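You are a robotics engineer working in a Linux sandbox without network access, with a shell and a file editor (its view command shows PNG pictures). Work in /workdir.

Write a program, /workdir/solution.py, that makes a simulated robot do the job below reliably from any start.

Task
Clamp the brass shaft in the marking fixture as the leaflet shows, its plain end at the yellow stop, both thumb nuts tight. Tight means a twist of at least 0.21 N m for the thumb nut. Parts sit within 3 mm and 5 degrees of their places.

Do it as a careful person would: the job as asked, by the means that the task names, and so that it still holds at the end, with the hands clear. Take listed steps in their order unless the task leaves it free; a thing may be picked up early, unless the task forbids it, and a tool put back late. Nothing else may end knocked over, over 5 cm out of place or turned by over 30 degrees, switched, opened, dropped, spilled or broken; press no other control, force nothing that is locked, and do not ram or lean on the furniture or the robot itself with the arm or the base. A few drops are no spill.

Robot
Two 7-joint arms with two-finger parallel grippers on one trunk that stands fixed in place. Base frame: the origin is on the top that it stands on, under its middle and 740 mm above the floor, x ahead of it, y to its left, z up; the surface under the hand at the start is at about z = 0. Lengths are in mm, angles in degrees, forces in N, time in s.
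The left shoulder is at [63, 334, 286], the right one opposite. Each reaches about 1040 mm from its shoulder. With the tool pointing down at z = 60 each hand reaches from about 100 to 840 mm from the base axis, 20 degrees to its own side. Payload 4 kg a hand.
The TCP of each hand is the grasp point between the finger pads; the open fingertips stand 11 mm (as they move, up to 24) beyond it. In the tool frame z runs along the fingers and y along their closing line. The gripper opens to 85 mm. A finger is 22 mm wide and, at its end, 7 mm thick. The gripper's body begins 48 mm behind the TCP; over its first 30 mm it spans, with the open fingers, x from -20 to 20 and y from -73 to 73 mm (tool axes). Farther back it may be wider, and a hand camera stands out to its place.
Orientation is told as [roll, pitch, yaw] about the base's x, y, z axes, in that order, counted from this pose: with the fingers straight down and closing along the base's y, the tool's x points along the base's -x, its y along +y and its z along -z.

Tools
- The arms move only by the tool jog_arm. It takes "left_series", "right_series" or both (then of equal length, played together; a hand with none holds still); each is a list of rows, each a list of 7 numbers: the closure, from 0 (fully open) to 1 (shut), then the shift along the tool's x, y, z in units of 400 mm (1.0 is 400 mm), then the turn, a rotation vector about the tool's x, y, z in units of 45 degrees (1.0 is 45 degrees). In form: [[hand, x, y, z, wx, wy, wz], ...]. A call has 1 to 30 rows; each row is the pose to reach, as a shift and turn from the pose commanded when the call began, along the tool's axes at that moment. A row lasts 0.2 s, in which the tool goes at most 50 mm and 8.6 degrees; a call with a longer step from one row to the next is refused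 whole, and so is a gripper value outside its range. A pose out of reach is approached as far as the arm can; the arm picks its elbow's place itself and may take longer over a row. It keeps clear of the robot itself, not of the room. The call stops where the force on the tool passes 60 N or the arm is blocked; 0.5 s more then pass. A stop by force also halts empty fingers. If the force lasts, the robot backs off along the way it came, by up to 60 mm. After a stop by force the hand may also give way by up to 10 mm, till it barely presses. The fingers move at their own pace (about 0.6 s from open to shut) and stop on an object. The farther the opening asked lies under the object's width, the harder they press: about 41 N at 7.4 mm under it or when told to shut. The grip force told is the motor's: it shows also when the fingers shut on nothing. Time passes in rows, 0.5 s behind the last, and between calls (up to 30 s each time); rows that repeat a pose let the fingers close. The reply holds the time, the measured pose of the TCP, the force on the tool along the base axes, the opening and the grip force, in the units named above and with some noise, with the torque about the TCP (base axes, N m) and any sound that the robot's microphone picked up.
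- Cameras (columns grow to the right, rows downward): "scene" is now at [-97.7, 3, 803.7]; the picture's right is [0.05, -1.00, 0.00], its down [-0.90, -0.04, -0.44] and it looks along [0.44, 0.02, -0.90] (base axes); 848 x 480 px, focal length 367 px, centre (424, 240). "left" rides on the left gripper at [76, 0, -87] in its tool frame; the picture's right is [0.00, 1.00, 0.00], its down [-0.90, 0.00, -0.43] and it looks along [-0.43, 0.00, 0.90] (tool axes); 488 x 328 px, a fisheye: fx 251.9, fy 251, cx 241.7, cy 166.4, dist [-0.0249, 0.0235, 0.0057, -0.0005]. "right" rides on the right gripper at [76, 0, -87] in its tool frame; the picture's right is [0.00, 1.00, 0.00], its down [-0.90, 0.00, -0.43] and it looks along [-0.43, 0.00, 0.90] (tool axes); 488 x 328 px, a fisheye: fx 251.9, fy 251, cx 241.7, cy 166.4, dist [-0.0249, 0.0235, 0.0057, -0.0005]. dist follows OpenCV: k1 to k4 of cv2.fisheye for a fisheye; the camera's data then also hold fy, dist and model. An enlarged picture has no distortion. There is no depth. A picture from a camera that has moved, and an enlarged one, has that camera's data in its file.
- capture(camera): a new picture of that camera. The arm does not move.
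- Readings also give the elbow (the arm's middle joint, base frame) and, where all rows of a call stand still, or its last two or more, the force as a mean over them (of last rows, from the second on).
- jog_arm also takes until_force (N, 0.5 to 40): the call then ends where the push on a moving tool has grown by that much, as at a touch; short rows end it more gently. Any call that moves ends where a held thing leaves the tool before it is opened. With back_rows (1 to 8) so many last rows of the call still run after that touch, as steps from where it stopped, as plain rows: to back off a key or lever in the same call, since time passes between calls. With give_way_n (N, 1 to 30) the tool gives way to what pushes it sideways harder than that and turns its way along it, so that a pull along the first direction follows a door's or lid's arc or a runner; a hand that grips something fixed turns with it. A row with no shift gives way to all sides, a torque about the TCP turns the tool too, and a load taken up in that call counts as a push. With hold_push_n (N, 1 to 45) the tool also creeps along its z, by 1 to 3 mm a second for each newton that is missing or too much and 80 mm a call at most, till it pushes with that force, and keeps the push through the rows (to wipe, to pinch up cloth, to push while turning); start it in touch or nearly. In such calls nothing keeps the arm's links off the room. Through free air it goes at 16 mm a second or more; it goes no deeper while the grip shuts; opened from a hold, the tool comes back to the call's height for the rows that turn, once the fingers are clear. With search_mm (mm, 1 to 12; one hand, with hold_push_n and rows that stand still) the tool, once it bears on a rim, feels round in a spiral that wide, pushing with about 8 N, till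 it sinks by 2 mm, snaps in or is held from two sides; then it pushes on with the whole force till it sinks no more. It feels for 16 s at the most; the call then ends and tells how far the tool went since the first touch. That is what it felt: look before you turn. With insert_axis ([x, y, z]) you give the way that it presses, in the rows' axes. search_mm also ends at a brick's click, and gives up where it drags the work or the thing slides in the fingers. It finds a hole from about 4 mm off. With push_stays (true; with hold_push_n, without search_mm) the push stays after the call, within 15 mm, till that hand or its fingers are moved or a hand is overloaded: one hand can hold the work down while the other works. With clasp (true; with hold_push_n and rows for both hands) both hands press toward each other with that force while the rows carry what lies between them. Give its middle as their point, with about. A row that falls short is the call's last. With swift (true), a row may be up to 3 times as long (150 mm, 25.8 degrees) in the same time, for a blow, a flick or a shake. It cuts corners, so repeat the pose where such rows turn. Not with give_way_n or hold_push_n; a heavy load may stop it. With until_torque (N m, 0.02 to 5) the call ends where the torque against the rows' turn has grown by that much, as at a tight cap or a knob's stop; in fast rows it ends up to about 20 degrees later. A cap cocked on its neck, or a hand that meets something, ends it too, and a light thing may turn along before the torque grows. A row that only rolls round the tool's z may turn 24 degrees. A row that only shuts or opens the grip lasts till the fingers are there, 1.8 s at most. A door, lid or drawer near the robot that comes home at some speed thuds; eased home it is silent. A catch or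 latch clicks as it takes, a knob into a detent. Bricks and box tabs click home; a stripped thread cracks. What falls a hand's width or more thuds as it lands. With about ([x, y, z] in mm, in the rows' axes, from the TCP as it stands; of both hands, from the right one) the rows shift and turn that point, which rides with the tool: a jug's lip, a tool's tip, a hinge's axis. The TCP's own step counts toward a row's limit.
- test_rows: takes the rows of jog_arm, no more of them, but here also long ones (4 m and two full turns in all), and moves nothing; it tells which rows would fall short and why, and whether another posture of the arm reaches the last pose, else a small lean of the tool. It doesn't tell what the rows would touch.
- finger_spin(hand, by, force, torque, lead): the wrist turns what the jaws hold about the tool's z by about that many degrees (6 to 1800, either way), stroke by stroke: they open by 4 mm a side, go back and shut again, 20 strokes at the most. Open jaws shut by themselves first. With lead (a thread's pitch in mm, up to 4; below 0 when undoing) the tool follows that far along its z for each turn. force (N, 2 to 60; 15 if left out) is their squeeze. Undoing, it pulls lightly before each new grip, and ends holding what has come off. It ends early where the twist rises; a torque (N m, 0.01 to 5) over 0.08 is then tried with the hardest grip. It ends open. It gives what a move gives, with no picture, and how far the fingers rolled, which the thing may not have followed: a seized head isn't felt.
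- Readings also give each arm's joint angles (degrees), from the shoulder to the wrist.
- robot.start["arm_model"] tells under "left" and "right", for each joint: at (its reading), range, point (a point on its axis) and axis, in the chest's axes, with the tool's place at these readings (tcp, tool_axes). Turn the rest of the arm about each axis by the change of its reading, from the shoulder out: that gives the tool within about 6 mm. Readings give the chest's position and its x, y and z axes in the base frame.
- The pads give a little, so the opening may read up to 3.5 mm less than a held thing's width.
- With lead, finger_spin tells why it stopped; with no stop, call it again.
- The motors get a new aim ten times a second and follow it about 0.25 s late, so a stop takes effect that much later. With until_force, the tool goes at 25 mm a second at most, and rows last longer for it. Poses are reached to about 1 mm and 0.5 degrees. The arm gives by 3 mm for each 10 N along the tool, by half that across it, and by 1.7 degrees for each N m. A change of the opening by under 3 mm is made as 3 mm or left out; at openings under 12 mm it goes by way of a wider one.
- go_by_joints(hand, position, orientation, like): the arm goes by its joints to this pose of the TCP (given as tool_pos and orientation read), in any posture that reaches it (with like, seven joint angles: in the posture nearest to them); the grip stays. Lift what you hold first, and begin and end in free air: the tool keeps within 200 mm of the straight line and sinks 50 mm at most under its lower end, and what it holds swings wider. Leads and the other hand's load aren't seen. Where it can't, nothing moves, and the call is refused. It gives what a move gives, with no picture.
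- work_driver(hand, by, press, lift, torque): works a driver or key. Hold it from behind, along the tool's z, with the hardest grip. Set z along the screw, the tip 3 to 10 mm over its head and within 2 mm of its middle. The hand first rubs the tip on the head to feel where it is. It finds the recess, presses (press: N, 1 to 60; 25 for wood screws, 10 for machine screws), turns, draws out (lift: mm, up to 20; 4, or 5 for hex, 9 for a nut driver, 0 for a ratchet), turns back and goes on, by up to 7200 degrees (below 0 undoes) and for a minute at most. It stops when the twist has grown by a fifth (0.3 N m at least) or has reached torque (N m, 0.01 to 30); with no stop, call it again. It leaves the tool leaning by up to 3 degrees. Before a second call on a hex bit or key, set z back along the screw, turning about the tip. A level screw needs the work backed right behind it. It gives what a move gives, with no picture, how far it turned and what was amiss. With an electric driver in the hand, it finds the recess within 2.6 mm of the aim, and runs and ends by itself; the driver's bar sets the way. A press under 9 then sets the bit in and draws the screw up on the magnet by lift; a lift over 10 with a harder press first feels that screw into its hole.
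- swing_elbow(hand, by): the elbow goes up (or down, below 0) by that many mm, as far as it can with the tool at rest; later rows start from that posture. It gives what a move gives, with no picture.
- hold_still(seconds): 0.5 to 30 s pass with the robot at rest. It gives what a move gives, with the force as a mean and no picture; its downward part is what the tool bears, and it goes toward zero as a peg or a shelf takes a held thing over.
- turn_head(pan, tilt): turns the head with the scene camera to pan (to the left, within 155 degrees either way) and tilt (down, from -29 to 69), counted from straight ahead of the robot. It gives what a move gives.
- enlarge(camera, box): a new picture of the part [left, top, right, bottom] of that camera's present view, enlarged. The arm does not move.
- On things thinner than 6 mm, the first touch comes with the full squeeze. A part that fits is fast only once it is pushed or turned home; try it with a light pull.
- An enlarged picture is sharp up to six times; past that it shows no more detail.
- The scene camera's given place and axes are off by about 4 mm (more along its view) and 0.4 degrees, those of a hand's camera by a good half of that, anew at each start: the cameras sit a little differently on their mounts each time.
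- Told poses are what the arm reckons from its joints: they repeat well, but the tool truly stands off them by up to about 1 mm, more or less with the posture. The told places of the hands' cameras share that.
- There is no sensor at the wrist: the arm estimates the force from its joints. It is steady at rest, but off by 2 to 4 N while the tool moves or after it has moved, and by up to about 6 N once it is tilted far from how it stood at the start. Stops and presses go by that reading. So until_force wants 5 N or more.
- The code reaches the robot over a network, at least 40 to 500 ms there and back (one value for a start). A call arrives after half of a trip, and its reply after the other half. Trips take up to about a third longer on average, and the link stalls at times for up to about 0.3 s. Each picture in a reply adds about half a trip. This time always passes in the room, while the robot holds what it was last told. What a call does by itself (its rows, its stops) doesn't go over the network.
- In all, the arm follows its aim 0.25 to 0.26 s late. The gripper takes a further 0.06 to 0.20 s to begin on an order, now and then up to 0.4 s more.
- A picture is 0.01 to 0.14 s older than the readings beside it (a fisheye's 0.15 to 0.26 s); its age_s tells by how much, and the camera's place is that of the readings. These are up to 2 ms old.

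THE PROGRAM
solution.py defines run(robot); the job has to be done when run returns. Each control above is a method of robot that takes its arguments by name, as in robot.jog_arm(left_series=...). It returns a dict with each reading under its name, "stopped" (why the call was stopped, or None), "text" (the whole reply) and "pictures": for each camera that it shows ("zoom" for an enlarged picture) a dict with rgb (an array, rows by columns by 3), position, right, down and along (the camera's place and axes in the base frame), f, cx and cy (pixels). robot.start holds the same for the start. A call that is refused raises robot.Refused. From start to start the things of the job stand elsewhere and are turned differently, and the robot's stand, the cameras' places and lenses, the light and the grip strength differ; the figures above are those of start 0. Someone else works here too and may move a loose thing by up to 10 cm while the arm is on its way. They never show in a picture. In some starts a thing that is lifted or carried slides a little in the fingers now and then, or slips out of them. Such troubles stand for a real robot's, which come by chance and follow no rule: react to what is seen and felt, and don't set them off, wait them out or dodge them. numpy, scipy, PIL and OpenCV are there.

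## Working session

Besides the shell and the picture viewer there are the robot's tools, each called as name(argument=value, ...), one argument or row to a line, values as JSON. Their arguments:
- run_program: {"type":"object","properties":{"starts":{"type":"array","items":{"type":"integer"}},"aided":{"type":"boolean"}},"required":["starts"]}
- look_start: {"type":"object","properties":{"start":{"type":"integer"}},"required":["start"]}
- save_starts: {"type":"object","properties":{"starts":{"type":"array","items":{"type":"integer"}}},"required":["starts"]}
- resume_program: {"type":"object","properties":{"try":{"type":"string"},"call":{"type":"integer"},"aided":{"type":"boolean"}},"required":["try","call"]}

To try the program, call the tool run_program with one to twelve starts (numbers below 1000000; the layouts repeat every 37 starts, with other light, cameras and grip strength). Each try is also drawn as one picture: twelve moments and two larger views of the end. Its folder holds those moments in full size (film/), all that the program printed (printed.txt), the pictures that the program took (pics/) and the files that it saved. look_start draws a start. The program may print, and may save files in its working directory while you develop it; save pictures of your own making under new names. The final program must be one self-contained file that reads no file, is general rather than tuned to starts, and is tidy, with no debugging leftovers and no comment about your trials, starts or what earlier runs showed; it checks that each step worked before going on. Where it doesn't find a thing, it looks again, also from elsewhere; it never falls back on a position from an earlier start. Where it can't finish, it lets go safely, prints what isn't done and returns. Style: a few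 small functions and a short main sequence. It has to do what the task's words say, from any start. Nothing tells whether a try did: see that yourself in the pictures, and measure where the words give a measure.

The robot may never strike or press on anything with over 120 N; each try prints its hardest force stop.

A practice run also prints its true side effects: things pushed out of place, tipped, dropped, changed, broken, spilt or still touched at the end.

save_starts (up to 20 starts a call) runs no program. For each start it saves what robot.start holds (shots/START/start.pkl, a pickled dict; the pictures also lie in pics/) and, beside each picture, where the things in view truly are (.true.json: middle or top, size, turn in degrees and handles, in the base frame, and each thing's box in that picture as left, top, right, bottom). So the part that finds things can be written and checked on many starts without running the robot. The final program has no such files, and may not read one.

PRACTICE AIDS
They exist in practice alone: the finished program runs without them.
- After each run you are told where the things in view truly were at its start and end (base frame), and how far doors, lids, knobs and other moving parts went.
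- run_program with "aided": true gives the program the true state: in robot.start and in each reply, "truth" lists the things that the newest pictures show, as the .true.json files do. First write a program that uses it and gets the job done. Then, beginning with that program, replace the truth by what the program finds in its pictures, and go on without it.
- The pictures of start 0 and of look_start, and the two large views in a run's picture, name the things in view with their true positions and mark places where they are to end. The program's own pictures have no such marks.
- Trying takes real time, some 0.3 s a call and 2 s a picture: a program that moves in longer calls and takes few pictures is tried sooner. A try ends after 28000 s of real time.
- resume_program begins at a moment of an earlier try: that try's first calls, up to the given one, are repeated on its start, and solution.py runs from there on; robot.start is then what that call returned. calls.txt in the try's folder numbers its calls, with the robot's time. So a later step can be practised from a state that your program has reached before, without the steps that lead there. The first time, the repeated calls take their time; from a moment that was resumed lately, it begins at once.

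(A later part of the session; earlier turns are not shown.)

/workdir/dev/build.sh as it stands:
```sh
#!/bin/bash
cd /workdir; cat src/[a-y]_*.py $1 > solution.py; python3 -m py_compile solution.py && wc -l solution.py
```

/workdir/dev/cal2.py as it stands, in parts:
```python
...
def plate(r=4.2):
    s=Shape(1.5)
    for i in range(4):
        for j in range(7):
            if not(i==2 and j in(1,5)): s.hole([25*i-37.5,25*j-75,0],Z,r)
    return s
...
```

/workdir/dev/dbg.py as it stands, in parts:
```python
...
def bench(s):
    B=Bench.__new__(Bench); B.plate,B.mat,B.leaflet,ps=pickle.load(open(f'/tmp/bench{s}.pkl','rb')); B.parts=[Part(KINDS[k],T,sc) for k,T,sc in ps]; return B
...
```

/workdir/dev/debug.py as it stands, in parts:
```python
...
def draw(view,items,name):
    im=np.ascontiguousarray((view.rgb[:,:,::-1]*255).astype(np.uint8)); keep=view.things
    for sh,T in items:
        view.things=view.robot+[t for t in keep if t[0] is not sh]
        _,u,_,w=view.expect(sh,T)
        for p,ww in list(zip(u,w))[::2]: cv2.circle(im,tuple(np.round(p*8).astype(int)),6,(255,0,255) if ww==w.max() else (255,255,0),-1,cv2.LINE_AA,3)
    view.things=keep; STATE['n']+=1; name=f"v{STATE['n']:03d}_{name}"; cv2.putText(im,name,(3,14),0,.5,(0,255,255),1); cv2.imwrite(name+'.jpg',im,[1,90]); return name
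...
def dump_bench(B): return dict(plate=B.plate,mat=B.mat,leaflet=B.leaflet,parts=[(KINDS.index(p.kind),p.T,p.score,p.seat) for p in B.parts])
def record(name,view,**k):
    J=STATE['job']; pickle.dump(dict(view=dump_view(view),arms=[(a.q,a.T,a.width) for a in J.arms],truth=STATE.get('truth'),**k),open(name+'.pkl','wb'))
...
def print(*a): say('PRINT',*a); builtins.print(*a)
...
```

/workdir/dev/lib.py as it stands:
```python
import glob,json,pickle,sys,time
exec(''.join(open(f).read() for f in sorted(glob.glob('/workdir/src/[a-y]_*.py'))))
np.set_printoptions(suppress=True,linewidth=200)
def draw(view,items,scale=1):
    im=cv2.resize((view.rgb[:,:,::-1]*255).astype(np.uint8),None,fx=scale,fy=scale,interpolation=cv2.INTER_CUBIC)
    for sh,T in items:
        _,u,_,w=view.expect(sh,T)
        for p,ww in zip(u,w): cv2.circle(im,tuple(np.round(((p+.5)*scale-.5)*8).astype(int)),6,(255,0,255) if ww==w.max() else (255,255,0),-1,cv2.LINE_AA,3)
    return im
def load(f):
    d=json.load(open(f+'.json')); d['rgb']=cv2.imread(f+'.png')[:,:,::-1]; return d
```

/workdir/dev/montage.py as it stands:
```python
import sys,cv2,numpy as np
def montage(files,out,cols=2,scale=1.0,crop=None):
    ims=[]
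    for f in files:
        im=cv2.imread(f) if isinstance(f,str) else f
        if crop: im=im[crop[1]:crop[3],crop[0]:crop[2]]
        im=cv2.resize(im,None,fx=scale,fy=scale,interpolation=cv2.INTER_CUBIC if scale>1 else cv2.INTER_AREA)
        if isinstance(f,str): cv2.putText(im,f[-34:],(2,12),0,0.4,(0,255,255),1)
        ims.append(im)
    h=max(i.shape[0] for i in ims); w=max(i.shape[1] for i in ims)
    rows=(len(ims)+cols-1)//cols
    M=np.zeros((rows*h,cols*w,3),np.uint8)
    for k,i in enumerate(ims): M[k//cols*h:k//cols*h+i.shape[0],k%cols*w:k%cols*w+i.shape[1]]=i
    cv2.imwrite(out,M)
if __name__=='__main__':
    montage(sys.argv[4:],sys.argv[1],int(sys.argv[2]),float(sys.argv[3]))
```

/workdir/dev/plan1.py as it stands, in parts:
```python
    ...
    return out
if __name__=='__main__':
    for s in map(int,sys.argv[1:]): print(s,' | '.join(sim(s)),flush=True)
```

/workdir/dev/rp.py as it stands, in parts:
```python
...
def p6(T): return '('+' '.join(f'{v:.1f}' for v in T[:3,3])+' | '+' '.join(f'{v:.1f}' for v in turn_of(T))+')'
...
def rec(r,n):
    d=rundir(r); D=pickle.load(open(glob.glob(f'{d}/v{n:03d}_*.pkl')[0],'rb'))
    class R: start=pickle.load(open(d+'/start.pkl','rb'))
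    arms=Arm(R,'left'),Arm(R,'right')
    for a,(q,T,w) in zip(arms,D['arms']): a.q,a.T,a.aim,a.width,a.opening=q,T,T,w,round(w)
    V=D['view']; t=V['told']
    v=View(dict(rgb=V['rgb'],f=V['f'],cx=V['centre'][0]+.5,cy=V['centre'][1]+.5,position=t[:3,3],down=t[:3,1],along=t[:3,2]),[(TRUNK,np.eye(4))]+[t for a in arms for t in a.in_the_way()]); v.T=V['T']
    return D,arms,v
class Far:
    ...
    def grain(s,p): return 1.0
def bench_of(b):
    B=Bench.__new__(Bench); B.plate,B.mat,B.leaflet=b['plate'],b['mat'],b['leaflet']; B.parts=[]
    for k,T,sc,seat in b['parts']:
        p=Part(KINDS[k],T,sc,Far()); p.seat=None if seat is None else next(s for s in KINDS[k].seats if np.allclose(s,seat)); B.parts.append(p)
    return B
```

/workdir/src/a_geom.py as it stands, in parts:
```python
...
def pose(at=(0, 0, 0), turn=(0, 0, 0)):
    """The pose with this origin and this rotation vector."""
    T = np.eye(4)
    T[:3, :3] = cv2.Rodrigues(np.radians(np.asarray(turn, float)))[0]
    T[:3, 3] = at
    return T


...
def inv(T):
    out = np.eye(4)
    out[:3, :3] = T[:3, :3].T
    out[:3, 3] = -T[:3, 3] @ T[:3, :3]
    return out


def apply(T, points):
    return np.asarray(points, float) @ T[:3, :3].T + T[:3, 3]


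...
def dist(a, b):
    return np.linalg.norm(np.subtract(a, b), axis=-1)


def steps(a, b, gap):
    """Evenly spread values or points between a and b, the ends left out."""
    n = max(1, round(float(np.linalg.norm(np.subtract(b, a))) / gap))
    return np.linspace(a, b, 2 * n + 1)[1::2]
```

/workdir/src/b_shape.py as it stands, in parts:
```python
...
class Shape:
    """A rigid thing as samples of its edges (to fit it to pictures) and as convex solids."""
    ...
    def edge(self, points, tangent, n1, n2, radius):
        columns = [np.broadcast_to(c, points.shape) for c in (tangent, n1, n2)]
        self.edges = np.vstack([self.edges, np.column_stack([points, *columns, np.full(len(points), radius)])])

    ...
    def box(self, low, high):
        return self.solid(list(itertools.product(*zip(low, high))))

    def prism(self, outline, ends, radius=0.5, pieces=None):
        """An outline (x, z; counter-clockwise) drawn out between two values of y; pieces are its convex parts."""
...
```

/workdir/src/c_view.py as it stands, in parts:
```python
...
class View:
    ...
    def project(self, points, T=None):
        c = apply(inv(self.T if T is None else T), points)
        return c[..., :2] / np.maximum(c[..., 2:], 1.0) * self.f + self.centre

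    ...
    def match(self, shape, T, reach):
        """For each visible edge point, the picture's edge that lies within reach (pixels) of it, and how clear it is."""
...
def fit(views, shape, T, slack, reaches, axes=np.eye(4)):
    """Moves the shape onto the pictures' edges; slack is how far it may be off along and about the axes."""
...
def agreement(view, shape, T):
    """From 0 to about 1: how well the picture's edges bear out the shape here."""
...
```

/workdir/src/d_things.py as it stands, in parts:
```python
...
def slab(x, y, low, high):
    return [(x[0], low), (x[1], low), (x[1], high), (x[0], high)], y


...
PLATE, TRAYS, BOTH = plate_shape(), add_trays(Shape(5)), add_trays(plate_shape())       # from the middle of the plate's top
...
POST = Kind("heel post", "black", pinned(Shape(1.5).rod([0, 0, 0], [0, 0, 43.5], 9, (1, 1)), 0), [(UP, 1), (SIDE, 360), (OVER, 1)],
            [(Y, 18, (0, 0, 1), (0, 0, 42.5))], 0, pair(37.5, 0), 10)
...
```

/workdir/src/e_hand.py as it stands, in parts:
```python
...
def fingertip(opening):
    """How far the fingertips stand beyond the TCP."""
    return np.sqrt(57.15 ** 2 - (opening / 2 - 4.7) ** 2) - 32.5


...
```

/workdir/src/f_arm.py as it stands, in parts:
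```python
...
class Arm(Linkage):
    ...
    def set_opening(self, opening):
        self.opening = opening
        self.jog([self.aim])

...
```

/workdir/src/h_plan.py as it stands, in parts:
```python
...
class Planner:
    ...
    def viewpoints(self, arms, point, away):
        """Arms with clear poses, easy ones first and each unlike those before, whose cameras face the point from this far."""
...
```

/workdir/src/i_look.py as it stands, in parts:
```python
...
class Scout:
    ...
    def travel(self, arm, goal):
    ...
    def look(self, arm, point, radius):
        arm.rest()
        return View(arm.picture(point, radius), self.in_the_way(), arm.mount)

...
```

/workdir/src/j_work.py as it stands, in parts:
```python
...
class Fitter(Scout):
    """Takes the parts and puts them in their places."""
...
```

```bash
cd /workdir/runs; head -2 015_start15/log.txt; ../dev/py ../dev/montage.py /tmp/m.jpg 4 0.85 015_start15/v00[5-8]*.jpg 015_start0/v02[48]*.jpg 015_start0/v03[13]*.jpg
```

```text
[50s c25] cal left mount (-5.7 -3.1 0.4 | -0.0 -0.2 0.1) plate (258.0 43.8 17.9 | 0.0 0.0 -0.1)
[87s c40] cal right mount (-1.0 2.3 0.7 | 0.1 -0.0 0.0) plate (253.5 45.8 18.0 | 0.0 0.0 0.4)
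```

View /tmp/m.jpg

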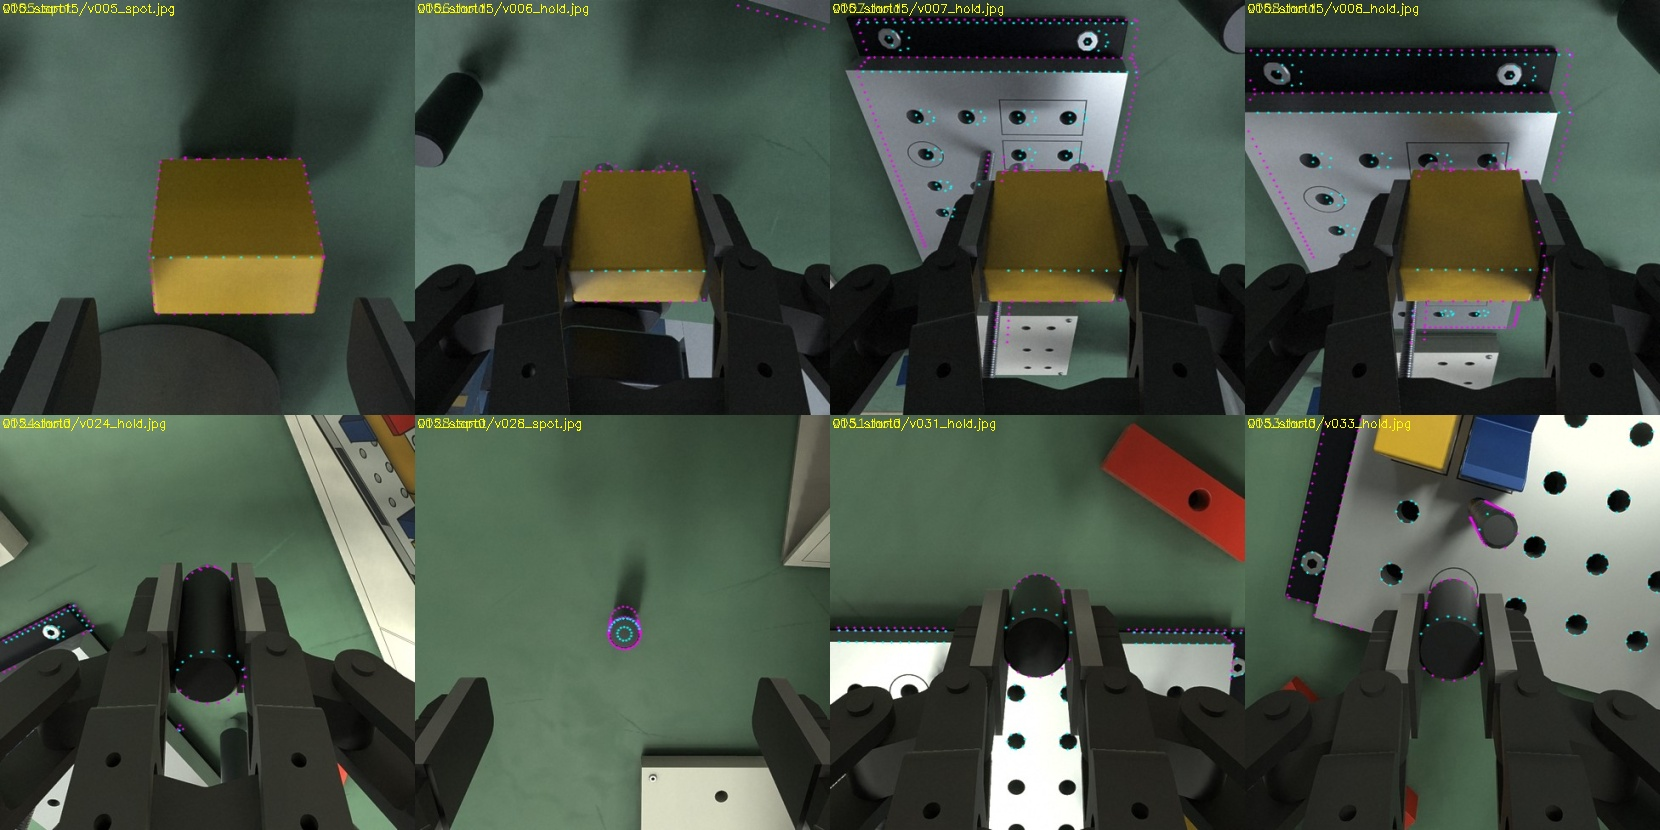

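```bash
cd /workdir/dev && ./py - <<'E'
from rp import *
def pads(o):
    sh=Shape(1.5); y,z=o/2,fingertip(o)
    sh.prism(*slab((-11,11),(y,y+7),z-37.5,z),0.1).prism(*slab((-11,11),(-y-7,-y),z-37.5,z),0.1); return sh
ims=[]
for r,n in (('015_start0',4),('015_start0',5),('015_start7',5),('015_start0',24)):
    D,arms,v=rec(r,n); a=min(arms,key=lambda a:dist(a.T[:3,3],v.T[:3,3])); v.things=[]; v.rgb=v.rgb**.6
    im=draw(v,[(pads(a.width),a.T)],3); u=v.project(apply(a.T,[0,-a.width/2,0]))*3; print(a.width,u)
    x,y=int(np.clip(u[0]-210,0,1464-420)),int(np.clip(u[1]-330,0,1464-700)); ims.append(im[y:y+700,x:x+420])
montage(ims,'/tmp/m.jpg',4)
E
```

```text
85.1 [ 244.32629954 1137.35773608]
56.3 [ 171.89907073 1133.81229319]
85.1 [ 284.90471995 1072.63747942]
18.0 [635.55026732 757.7034711 ]
```

View /tmp/m.jpg

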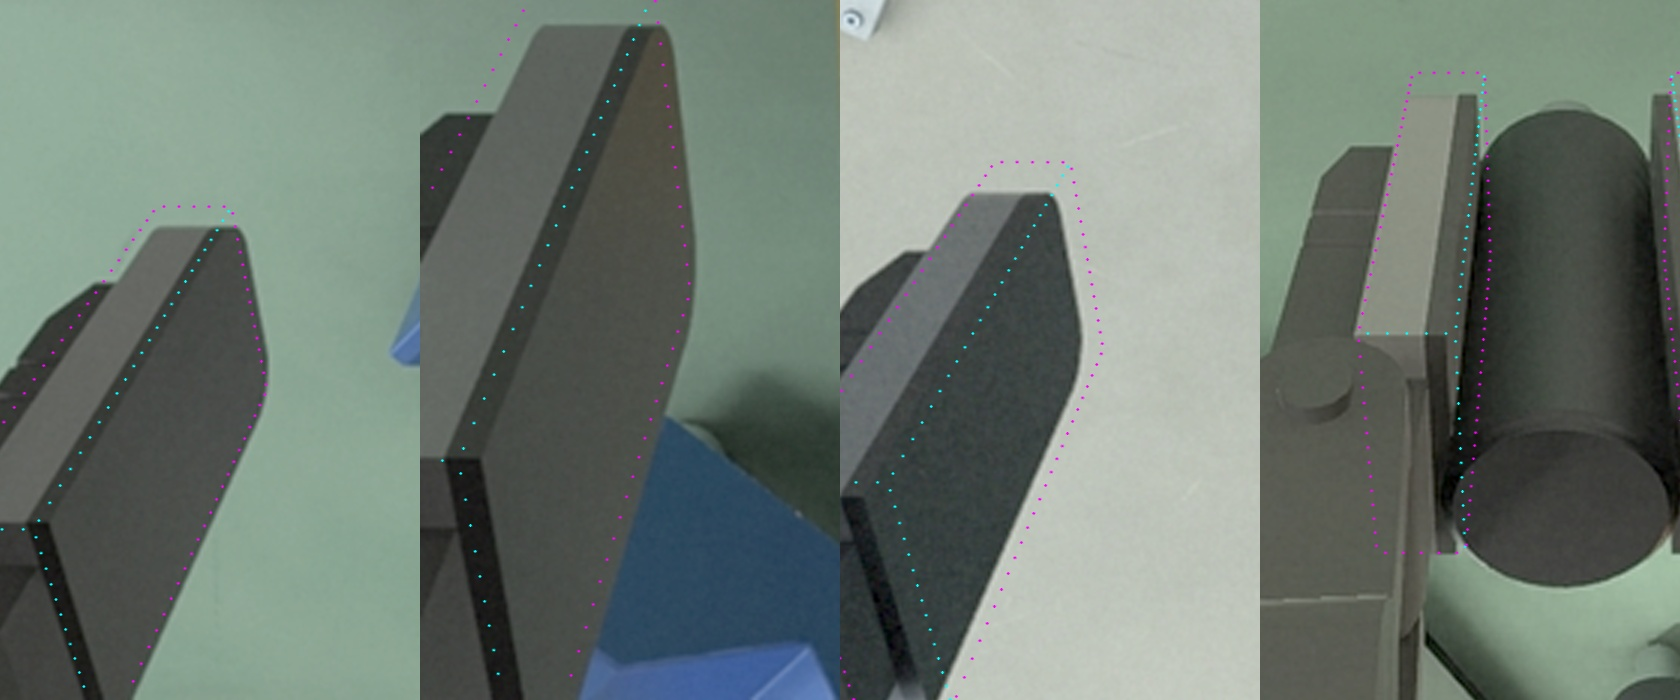

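```bash
cd /workdir && cat > dev/main2.py <<'E'
def run(robot):
    J = Fitter(robot)
    for arm in J.arms:
        for o in (70,50,30,85):
            arm.set_opening(o); v=J.look(arm, apply(arm.T,[0,0,0]), o/2+25); record(draw(v,[],'pads'),v,side=arm.side)
    for arm in J.arms:
        for _, tool in itertools.islice(J.planner.viewpoints([arm], J.bench.plate[:3, 3], 230), 2):
            J.travel(arm, tool); v=J.look(arm, J.bench.plate[:3, 3], 120); record(draw(v,[],'plate'),v,side=arm.side,before=dump_bench(J.bench))
E
dev/build.sh "dev/main2.py dev/debug.py"
```

```text
1417 solution.py
```

run_program(
  starts=[15,0,7,22],
  aided=true,
)

```text
start 15: the program ran to its end; ended at 79 s after 55 calls; force stops 0; side effects: none; picture: runs/016_start15/film.png
truly, at the start (base frame, mm): end stop middle [126.0, 7.0, 26.0], turned -165.0 degrees; turned brass shaft middle [275.0, -213.0, 23.0], turned -90.0 degrees; vee block middle [372.0, 339.0, 21.0], turned -154.0 degrees; heel post middle [122.0, 89.0, 27.0], turned 93.0 degrees; clamp strap middle [369.0, -155.0, 8.0], turned -5.0 degrees; thick washer middle [214.0, -149.0, 9.0], turned -94.0 degrees; vee block middle [16.0, 211.0, 21.0], turned 70.0 degrees; heel post middle [169.0, -90.0, 27.0], turned 111.0 degrees; clamp strap middle [447.0, -242.0, 8.0], turned -110.0 degrees; thick washer middle [205.0, -187.0, 18.0], turned -90.0 degrees; thumb nut middle [123.0, -217.0, 8.0], turned -150.0 degrees; thumb nut middle [141.0, -300.0, 8.0], turned -172.0 degrees; leaflet middle [508.0, 75.0, 133.0], turned -91.0 degrees
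truly, at the end (base frame, mm): end stop middle [126.0, 7.0, 26.0], turned -165.0 degrees; turned brass shaft middle [275.0, -213.0, 23.0], turned -90.0 degrees; vee block middle [372.0, 339.0, 21.0], turned -154.0 degrees; heel post middle [122.0, 89.0, 27.0], turned 93.0 degrees; clamp strap middle [369.0, -155.0, 8.0], turned -5.0 degrees; thick washer middle [214.0, -149.0, 9.0], turned -94.0 degrees; vee block middle [16.0, 211.0, 21.0], turned 70.0 degrees; heel post middle [169.0, -90.0, 27.0], turned 111.0 degrees; clamp strap middle [447.0, -242.0, 8.0], turned -110.0 degrees; thick washer middle [205.0, -187.0, 18.0], turned -90.0 degrees; thumb nut middle [123.0, -217.0, 8.0], turned -150.0 degrees; thumb nut middle [141.0, -300.0, 8.0], turned -172.0 degrees; leaflet middle [508.0, 75.0, 133.0], turned -91.0 degrees

start 0: the program ran to its end; ended at 94 s after 54 calls; force stops 0; side effects: none; picture: runs/016_start0/film.png
truly, at the start (base frame, mm): end stop middle [171.0, 252.0, 26.0], turned -96.0 degrees; turned brass shaft middle [422.0, -191.0, 13.0], turned -11.0 degrees; vee block middle [440.0, 423.0, 21.0], turned -107.0 degrees; heel post middle [401.0, 84.0, 27.0], turned 159.0 degrees; clamp strap middle [172.0, -291.0, 8.0], turned 52.0 degrees; thick washer middle [308.0, -83.0, 9.0], turned -80.0 degrees; vee block middle [127.0, 182.0, 21.0], turned -139.0 degrees; heel post middle [459.0, 216.0, 27.0], turned 153.0 degrees; clamp strap middle [434.0, 17.0, 8.0], turned -33.0 degrees; thick washer middle [265.0, -119.0, 9.0], turned -88.0 degrees; thumb nut middle [317.0, -190.0, 14.0], turned 104.0 degrees; thumb nut middle [304.0, -300.0, 8.0], turned -134.0 degrees; leaflet middle [601.0, 118.0, 133.0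], turned -93.0 degrees
truly, at the end (base frame, mm): end stop middle [171.0, 252.0, 26.0], turned -96.0 degrees; turned brass shaft middle [422.0, -191.0, 13.0], turned -11.0 degrees; vee block middle [440.0, 423.0, 21.0], turned -107.0 degrees; heel post middle [401.0, 84.0, 27.0], turned 159.0 degrees; clamp strap middle [172.0, -291.0, 8.0], turned 52.0 degrees; thick washer middle [308.0, -83.0, 9.0], turned -80.0 degrees; vee block middle [127.0, 182.0, 21.0], turned -139.0 degrees; heel post middle [459.0, 216.0, 27.0], turned 153.0 degrees; clamp strap middle [434.0, 17.0, 8.0], turned -33.0 degrees; thick washer middle [265.0, -119.0, 9.0], turned -88.0 degrees; thumb nut middle [317.0, -190.0, 14.0], turned 104.0 degrees; thumb nut middle [304.0, -300.0, 8.0], turned -134.0 degrees; leaflet middle [601.0, 118.0, 133.0], turned -93.0 degrees

start 7: the program ran to its end; ended at 107 s after 55 calls; force stops 0; side effects: none; picture: runs/016_start7/film.png
truly, at the start (base frame, mm): end stop middle [160.0, -227.0, 26.0], turned -73.0 degrees; turned brass shaft middle [359.0, -438.0, 18.0], turned 23.0 degrees; vee block middle [439.0, 8.0, 21.0], turned 160.0 degrees; heel post middle [141.0, 151.0, 27.0], turned -172.0 degrees; clamp strap middle [461.0, -538.0, 8.0], turned -95.0 degrees; thick washer middle [270.0, -371.0, 9.0], turned -86.0 degrees; vee block middle [416.0, -131.0, 21.0], turned -104.0 degrees; heel post middle [203.0, -3.0, 27.0], turned -117.0 degrees; clamp strap middle [395.0, -611.0, 8.0], turned 49.0 degrees; thick washer middle [255.0, -452.0, 13.0], turned -83.0 degrees; thumb nut middle [274.0, -521.0, 14.0], turned -172.0 degrees; thumb nut middle [242.0, -588.0, 8.0], turned -7.0 degrees; leaflet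 middle [594.0, -215.0, 133.0], turned -93.0 degrees
truly, at the end (base frame, mm): end stop middle [160.0, -227.0, 26.0], turned -73.0 degrees; turned brass shaft middle [359.0, -438.0, 18.0], turned 23.0 degrees; vee block middle [439.0, 8.0, 21.0], turned 160.0 degrees; heel post middle [141.0, 151.0, 27.0], turned -172.0 degrees; clamp strap middle [461.0, -538.0, 8.0], turned -95.0 degrees; thick washer middle [270.0, -371.0, 9.0], turned -86.0 degrees; vee block middle [416.0, -131.0, 21.0], turned -104.0 degrees; heel post middle [203.0, -3.0, 27.0], turned -117.0 degrees; clamp strap middle [395.0, -611.0, 8.0], turned 49.0 degrees; thick washer middle [255.0, -452.0, 13.0], turned -83.0 degrees; thumb nut middle [274.0, -521.0, 14.0], turned -172.0 degrees; thumb nut middle [242.0, -588.0, 8.0], turned -7.0 degrees; leaflet middle [594.0, -215.0, 133.0], turned -93.0 degrees

start 22: the program ran to its end; ended at 103 s after 56 calls; force stops 0; side effects: none; picture: runs/016_start22/film.png
truly, at the start (base frame, mm): end stop middle [176.0, 37.0, 26.0], turned -43.0 degrees; turned brass shaft middle [326.0, -223.0, 22.0], turned 95.0 degrees; vee block middle [158.0, 232.0, 21.0], turned -3.0 degrees; heel post middle [425.0, 60.0, 27.0], turned 138.0 degrees; clamp strap middle [386.0, -297.0, 8.0], turned -3.0 degrees; thick washer middle [284.0, -79.0, 9.0], turned -65.0 degrees; vee block middle [414.0, 3.0, 21.0], turned -153.0 degrees; heel post middle [432.0, 249.0, 27.0], turned 157.0 degrees; clamp strap middle [532.0, -209.0, 8.0], turned -60.0 degrees; thick washer middle [259.0, -153.0, 13.0], turned -88.0 degrees; thumb nut middle [170.0, -114.0, 8.0], turned 103.0 degrees; thumb nut middle [205.0, -281.0, 8.0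], turned -127.0 degrees; leaflet middle [603.0, 93.0, 133.0], turned -87.0 degrees
truly, at the end (base frame, mm): end stop middle [176.0, 37.0, 26.0], turned -43.0 degrees; turned brass shaft middle [326.0, -223.0, 22.0], turned 95.0 degrees; vee block middle [158.0, 232.0, 21.0], turned -3.0 degrees; heel post middle [425.0, 60.0, 27.0], turned 138.0 degrees; clamp strap middle [386.0, -297.0, 8.0], turned -3.0 degrees; thick washer middle [284.0, -79.0, 9.0], turned -65.0 degrees; vee block middle [414.0, 3.0, 21.0], turned -153.0 degrees; heel post middle [432.0, 249.0, 27.0], turned 157.0 degrees; clamp strap middle [532.0, -209.0, 8.0], turned -60.0 degrees; thick washer middle [259.0, -153.0, 13.0], turned -88.0 degrees; thumb nut middle [170.0, -114.0, 8.0], turned 103.0 degrees; thumb nut middle [205.0, -281.0, 8.0], turned -127.0 degrees; leaflet middle [603.0, 93.0, 133.0], turned -87.0 degrees
```

```bash
cd /workdir/dev && cat > pads1.py <<'E'
from rp import *
def pads(o,inner=0.0,rubber=1.5,thick=7.5,r=3.0,length=37.5,dz=0.0):
    sh=Shape(1.0); y,z=o/2+inner,fingertip(o)+dz
    a=np.radians(np.arange(0,91,18)); c=[(11-r+r*np.cos(t),z-r+r*np.sin(t)) for t in a]
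    out=[(-11,z-length),(11,z-length)]+c+[(-x,zz) for x,zz in c[::-1]]
    for s in (-1,1):
        sh.prism(out,sorted((s*y,s*(y+thick))),0.0)
        sh.edge(steps([11,s*(y+rubber),z-length],[11,s*(y+rubber),z-r],1.0),Z,X,X,0)
    return sh
if __name__=='__main__':
    ims=[]
    for r,n in (('016_start15',2),('016_start15',6),('016_start7',2),('016_start22',7)):
        D,arms,v=rec(r,n); a=arms[D['side']=='right']; v.things=[]; S=pads(a.width)
        G=[fit([v],S,a.T@pose([x,y,0]),[3,3,3,.25,.25,.25],(2,1.5,1,.5,.5),a.T) for x in (-4,-2,0,2,4) for y in (-4,-2,0,2,4)]
        T=max(G,key=lambda T:agreement(v,S,T)); print(a.width,p6(inv(a.T)@T),agreement(v,S,T))
        v.rgb=v.rgb**.7; ims.append(draw(v,[(S,T)],2)[130:800,50:930])
    montage(ims,'/tmp/m.jpg',2)
E
./py pads1.py
```

```text
50.3 (-0.4 3.9 -1.7 | -0.0 -0.0 0.0) 0.5531085802408285
50.3 (1.4 1.2 0.8 | -0.0 -0.0 0.0) 0.5973314721030444
50.5 (-1.2 0.6 -1.4 | -0.0 -0.0 -0.1) 0.5513783691634562
30.4 (-0.6 1.1 -2.1 | 0.0 -0.0 0.0) 0.5884517010311183
```

View /tmp/m.jpg

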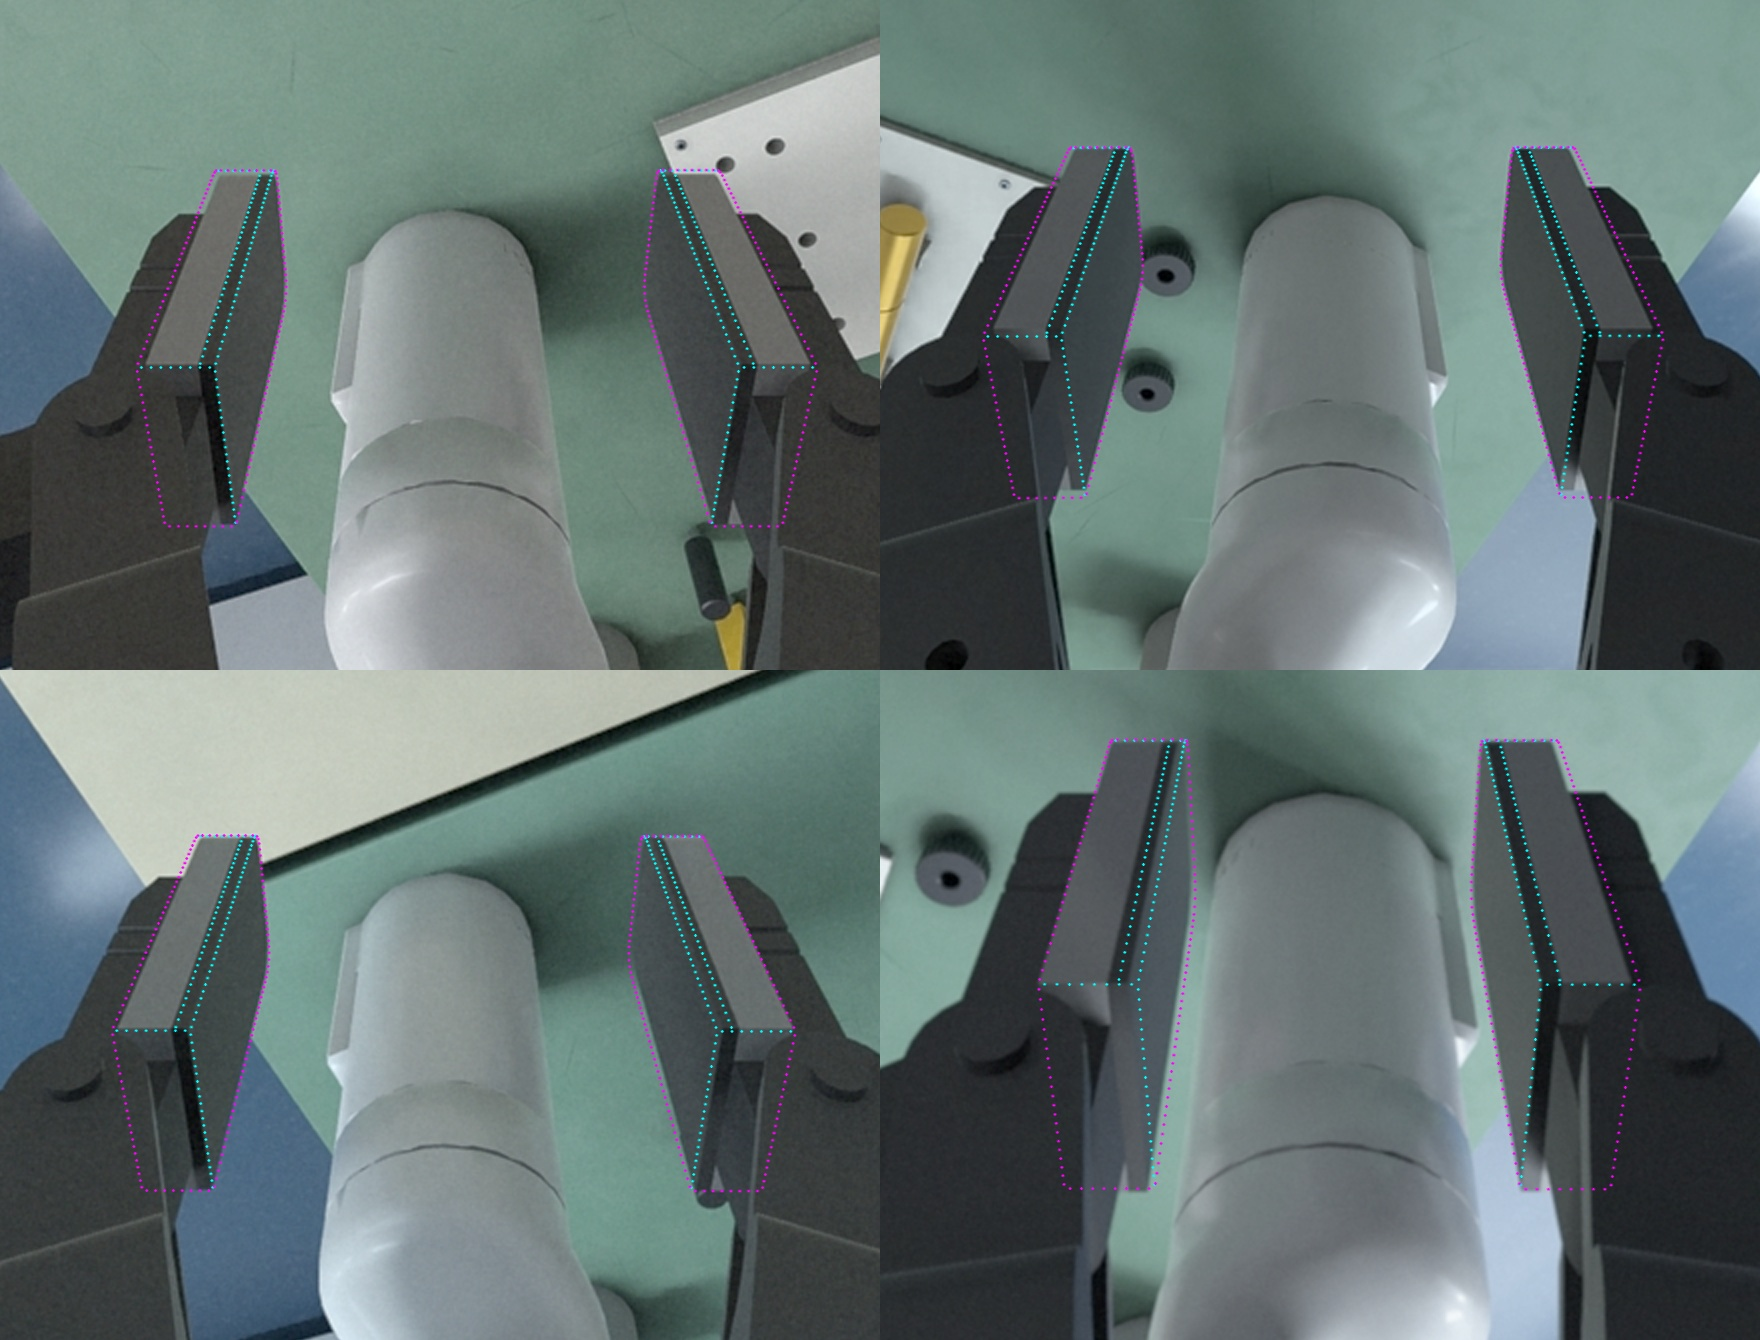

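```bash
cd /workdir/dev && cat > pads2.py <<'E'
from rp import *
from scipy.optimize import minimize
def pads(o,inner=0.0,rubber=1.5,thick=7.0,r=3.0,length=37.5,dz=0.0):
    sh=Shape(1.0); y,z=o/2+inner,fingertip(o)+dz
    c=[(11-r+r*np.cos(t),z-r+r*np.sin(t)) for t in np.radians(np.arange(0,91,15))]
    out=[(-11,z-length),(11,z-length)]+c+[(-x,zz) for x,zz in c[::-1]]
    for s in (-1,1):
        sh.prism(out,sorted((s*y,s*(y+thick))),0.0).box([-13,s*(y+rubber),z-60],[9,s*(y+14),z-20])
        sh.edge(steps([11,s*(y+rubber),z-length],[11,s*(y+rubber),z-r],1.0),Z,X,X,0)
    return sh
V=[]
for s in (15,0,7,22):
    for n in range(1,9):
        D,arms,v=rec(f'016_start{s}',n); a=arms[D['side']=='right']; v.things=[]; S=pads(a.width)
        if n%4==1:
            G=[fit([v],S,a.T@pose([x,y,0]),[3,3,3,.25,.25,.25],(2,1.5,1,.5,.5),a.T) for x in (-4,-2,0,2,4) for y in (-4,-2,0,2,4)]
            M=inv(a.T)@max(G,key=lambda T:agreement(v,S,T))
        V.append([s,a,v,a.T@M,(70,50,30,85)[(n-1)%4]])
def cost(p,keep=False):
    c=0; cache={}
    for it in V:
        s,a,v,T,o=it; S=cache.setdefault(round(a.width,1),None) or pads(a.width,*p); cache[round(a.width,1)]=S
        T=fit([v],S,T,[3,3,3,.1,.1,.1],(1,.5,.4),a.T)
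        if keep: it[3]=T
        P,u,n,w,e=v.match(S,T,0.6/v.grain(T[:3,3])); d=dist(u,v.project(apply(T,P)))*v.grain(T[:3,3])
        c-=np.sum(w*e*np.exp(-(d/.25)**2))/w.sum()
    return c/len(V)
p=np.array([0,1.6,7.1,3.5,37.3]); cost(p,True); print(cost(p,True))
for rnd in range(3):
    for i,st in enumerate((.15,.15,.15,.5,.3)):
        d=np.eye(5)[i]*st; a,b,c=cost(p-d),cost(p),cost(p+d); k=np.clip((a-c)/(2*max(a-2*b+c,1e-4)),-2,2); p=p+k*d
    print(p.round(2),cost(p,True))
for s in (15,0,7,22):
    for side in ('left','right'):
        print(s,side,*[f'{o}:{(inv(a.T)@T)[:3,3].round(2)}' for s2,a,v,T,o in V if s2==s and a.side==side])
pickle.dump([(s,a.side,o,inv(a.T)@T) for s,a,v,T,o in V],open('/tmp/pads.pkl','wb'))
E
time ./py pads2.py
```

```text
-0.5311868159727412
[ 0.3   1.9   6.8   4.13 37.53] -0.7212023576100905
[ 0.3   1.6   6.72  4.75 37.68] -0.7721856467168541
[ 0.21  1.65  6.7   4.94 37.63] -0.7829441497084147
15 left 70:[-0.74  4.01 -0.59] 50:[-0.55  3.94 -1.13] 30:[-1.09  4.01 -0.74] 85:[-0.18  3.84 -1.13]
15 right 70:[1.04 1.22 2.64] 50:[1.12 1.21 2.19] 30:[0.63 1.21 2.67] 85:[1.67 1.22 1.82]
0 left 70:[-1.76 -0.77  2.15] 50:[-1.99 -0.78  2.15] 30:[-2.35 -0.79  2.44] 85:[-1.46 -0.77  2.07]
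0 right 70:[-0.26 -1.01  0.09] 50:[-0.25 -1.01 -0.2 ] 30:[-0.35 -1.01 -0.22] 85:[-0.29 -1.07  0.26]
7 left 70:[-0.28  0.82 -1.75] 50:[-0.66  0.8  -1.5 ] 30:[-0.77  0.79 -1.57] 85:[-0.11  0.83 -1.83]
7 right 70:[-0.07 -0.48  1.88] 50:[-0.47 -0.5   2.17] 30:[-0.67 -0.52  2.18] 85:[ 0.24 -0.57  1.73]
22 left 70:[ 0.27 -0.15  0.66] 50:[ 0.35 -0.27  0.29] 30:[-0.05 -0.28  0.61] 85:[ 0.19 -0.07  0.34]
22 right 70:[ 1.15  0.86 -3.46] 50:[ 0.52  0.83 -2.86] 30:[ 0.03  0.81 -2.47] 85:[ 1.09  0.87 -3.07]
real	0m26.593s
user	0m26.250s
sys	0m0.319s
```

```bash
cd /workdir/dev && sed -i 's/^p=np.array(\[0,1.6,7.1,3.5,37.3\])/p=np.array([0,1.75,6.85,5,37.6])/; s/for i,st in enumerate((.15,.15,.15,.5,.3)):/for i,st in list(enumerate((.15,.15,.15,.5,.3)))[1:]:/' pads2.py && cat >> pads2.py <<'E'
for s in (15,0,7,22):
    for n in range(9,13):
        D,arms,v=rec(f'016_start{s}',n); a=arms[D['side']=='right']; B=bench_of(D['before'])
        M=[inv(b.T)@T for s2,b,_,T,o in V if s2==s and b.side==a.side and o==70][0]
        v.T=a.T@inv(M)@inv(a.T)@v.told
        TP=pose([round((B.plate[0,3]-5)/50)*50+5,round((B.plate[1,3]-45)/50)*50+45,18])
        P=fit([v],PLATE,TP,[5,5,5,1,1,1],(4,3,2,1,1,.5,.5)); print(s,a.side,p6(inv(TP)@P),'in tool',(a.T[:3,:3].T@(P-TP)[:3,3]).round(1),'scene err',(B.plate-TP)[:2,3].round(1),round(agreement(v,PLATE,P),2))
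E
./py pads2.py
```

```text
-0.703119232114287
[ 0.    1.71  6.59  5.26 37.46] -0.766174156216751
[ 0.    1.54  6.57  5.11 37.43] -0.7864226339012843
[ 0.    1.57  6.59  5.1  37.42] -0.789233148273035
15 left 70:[-0.24  3.99 -1.21] 50:[ 0.12  3.91 -1.97] 30:[-0.09  3.96 -2.03] 85:[ 0.25  3.82 -1.65]
15 right 70:[1.51 1.21 2.01] 50:[1.75 1.2  1.33] 30:[1.6 1.2 1.3] 85:[2.06 1.22 1.3 ]
0 left 70:[-1.26 -0.77  1.5 ] 50:[-1.32 -0.78  1.28] 30:[-1.33 -0.79  1.08] 85:[-1.04 -0.76  1.53]
0 right 70:[ 0.24 -1.01 -0.54] 50:[ 0.41 -1.01 -1.04] 30:[ 0.66 -1.01 -1.48] 85:[ 0.13 -1.07 -0.26]
7 left 70:[ 0.21  0.81 -2.36] 50:[-0.01  0.78 -2.34] 30:[ 0.22  0.76 -2.81] 85:[ 0.3   0.82 -2.34]
7 right 70:[ 0.41 -0.49  1.26] 50:[ 0.18 -0.51  1.31] 30:[ 0.32 -0.52  0.89] 85:[ 0.65 -0.58  1.21]
22 left 70:[ 0.75 -0.15  0.03] 50:[ 1.   -0.27 -0.55] 30:[ 0.93 -0.27 -0.66] 85:[ 0.59 -0.07 -0.17]
22 right 70:[ 1.62  0.84 -4.06] 50:[ 1.16  0.82 -3.68] 30:[ 1.01  0.79 -3.75] 85:[ 1.48  0.86 -3.56]
15 left (0.6 2.2 1.6 | 0.2 -0.2 -0.0) in tool [-1.6 -1.6 -1.6] scene err [0.1 4.7] 0.8
15 left (0.3 0.4 1.3 | -0.2 -0.2 -0.0) in tool [ 0.1  0.2 -1.3] scene err [0.1 4.7] 0.87
15 right (-1.5 1.8 1.8 | -0.1 -0.1 0.5) in tool [ 0.8 -2.2 -1.8] scene err [0.1 4.7] 0.89
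15 right (-2.2 0.7 2.2 | -0.0 -0.1 0.5) in tool [ 1.3  1.2 -2.6] scene err [0.1 4.7] 0.86
0 left (-2.2 -1.3 -0.2 | 0.0 0.3 -0.0) in tool [-0.6  2.5  0.2] scene err [5.2 2.5] 0.76
0 left (-0.2 0.7 0.5 | -0.1 -0.3 0.0) in tool [ 0.5 -0.2 -0.7] scene err [5.2 2.5] 0.95
0 right (0.2 -1.3 1.1 | -0.1 -0.1 -0.0) in tool [-1.   0.8 -1.1] scene err [5.2 2.5] 0.83
0 right (-0.1 -0.4 0.7 | -0.0 -0.2 -0.0) in tool [ 0.1  0.2 -0.8] scene err [5.2 2.5] 0.97
7 left (-2.3 -1.8 1.8 | -0.1 -0.2 0.1) in tool [ 0.9  2.9 -1.6] scene err [ 2.9 -4.8] 0.88
7 left (-1.9 1.3 1.0 | 0.0 -0.0 0.1) in tool [ 1.8  0.8 -1.6] scene err [ 2.9 -4.8] 0.87
7 right (0.3 -0.4 0.2 | 0.0 -0.2 0.0) in tool [ 0.1  0.5 -0.2] scene err [ 2.9 -4.8] 0.39
7 right (-0.3 -0.6 0.9 | -0.1 -0.2 -0.1) in tool [ 0.3  0.3 -1.1] scene err [ 2.9 -4.8] 0.95
22 left (1.1 -0.6 1.7 | 0.1 -0.3 0.1) in tool [ 1.2 -0.3 -1.7] scene err [-10.4   2.4] 0.88
22 left (0.5 0.2 0.9 | 0.1 -0.4 0.1) in tool [-0.1  0.5 -0.9] scene err [-10.4   2.4] 0.92
22 right (0.8 0.9 -0.1 | -0.1 -0.4 0.2) in tool [1.2 0.3 0.1] scene err [-10.4   2.4] 0.82
22 right (-1.3 1.3 0.8 | 0.1 0.0 0.2) in tool [ 0.7  1.6 -1. ] scene err [-10.4   2.4] 0.83
```

```bash
cd /workdir/dev && ./py - <<'E'
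from rp import *
import subprocess
ims=[]
for r,n in (('015_start0',23),('015_start0',31),('015_start0',33),('015_start0',34)):
    D,arms,v=rec(r,n); v.things=[]
    T=D['T'] if 'T' in D else min([p for p in bench_of(D['after']).parts if p.kind is POST],key=lambda p:dist(p.middle,v.T[:3,3])).T
    v.rgb=v.rgb**.6; im=draw(v,[],4); u=v.project(apply(T,POST.shape.middle))*4
    x,y=int(u[0]-210),int(u[1]-330); ims.append(im[y:y+760,x:x+420])
montage(ims,'/tmp/m.jpg',4)
E
grep -e _hold ../runs/015_start7/log.txt | grep post | cut -c1-200 | head
```

```text
[485s c219] v035_hold slip (2.8 0.8 -4.3 | 0.2 -7.6 -0.0) b0.36 w17.9 plate (0.0 0.0 0.0 | 0.0 0.0 0.0) post(205.3 0.7 76.0 T8 s0.84) seat right w18 c1.1 L8/7 TRUE[-1.3 -4.7 -4. ]T0
[662s c297] v051_hold slip (-1.9 0.4 2.2 | -0.0 6.5 0.0) b0.46 w17.9 plate (0.0 0.0 0.0 | 0.0 0.0 0.0) post(140.9 -124.1 70.5 T7 s0.64) seat right w18 c2.1 L44/44 TRUE[0.1 2.1 0.5]T0
[668s c300] v052_hold slip (0.1 0.6 0.0 | -0.0 -0.2 0.1) b0.37 w17.9 plate (0.0 0.0 0.0 | 0.0 0.0 0.0) post(343.9 -254.8 78.5 T0 s0.64) seat right w18 c2.1 L44/44 TRUE[0.1 2.8 0.5]T7
[756s c342] v058_hold slip (-0.2 0.7 -0.5 | 0.1 -1.5 -0.0) b0.32 w17.5 plate (0.0 0.0 0.0 | 0.0 0.0 0.0) post(142.3 151.5 72.5 T2 s0.85) seat right w18 c1.1 L0/0 TRUE[-1.3 -0.5 -0.5]T0
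[850s c385] v064_hold slip (-1.8 0.0 1.8 | -0.1 2.6 -0.1) b0.40 w17.9 plate (0.0 0.0 0.0 | 0.0 0.0 0.0) post(481.9 101.1 70.9 T3 s0.90) seat right w18 c2.0 L10/10 TRUE[ 0.1 -1.1  1.1]T0
[856s c388] v065_hold slip (1.0 0.4 -0.3 | -0.1 -0.3 0.0) b0.32 w17.9 plate (0.0 0.0 0.0 | 0.0 0.0 0.0) post(345.1 -256.8 80.3 T1 s0.90) seat right w18 c2.0 L10/10 TRUE[ 0.9 -0.2  0.7]T3
[977s c438] v072_hold slip (0.7 -0.9 -0.7 | -0.1 1.3 -0.1) b0.67 w17.9 plate (0.0 0.0 0.0 | 0.0 0.0 0.0) post(136.5 -194.2 54.2 T91 s0.72) seat left w18 c3.8 L46/46 TRUE[-0.5  0.2 -0.2]T90
[987s c441] v073_hold slip (-1.4 0.3 -0.3 | -0.1 -0.0 -0.0) b0.43 w17.9 plate (-1.0 -0.3 0.3 | -0.0 0.0 -0.1) post(343.9 -256.9 81.4 T0 s0.72) seat left w18 c2.6 L46/46 TRUE[ 1.1  0.9 -1.4]T2
[991s c444] v074_hold slip (-0.1 -0.5 0.1 | 0.1 0.5 -0.3) b0.39 w17.9 plate (-2.5 0.0 -0.1 | -0.0 0.0 0.0) post(342.9 -256.4 50.2 T0 s0.72) seat left w18 c3.6 L47/47 TRUE[ 1.1  0.4 -1.2]T2
[999s c448] v075_hold slip (-4.7 -0.9 8.7 | 0.0 8.1 -0.0) b0.21 w17.9 plate (0.0 0.0 0.0 | 0.0 0.0 0.0) post(342.4 -265.9 47.3 T8 s0.72) seat left w18 c3.6 L47/47 TRUE[-0.4  9.9  1.7]T2
```

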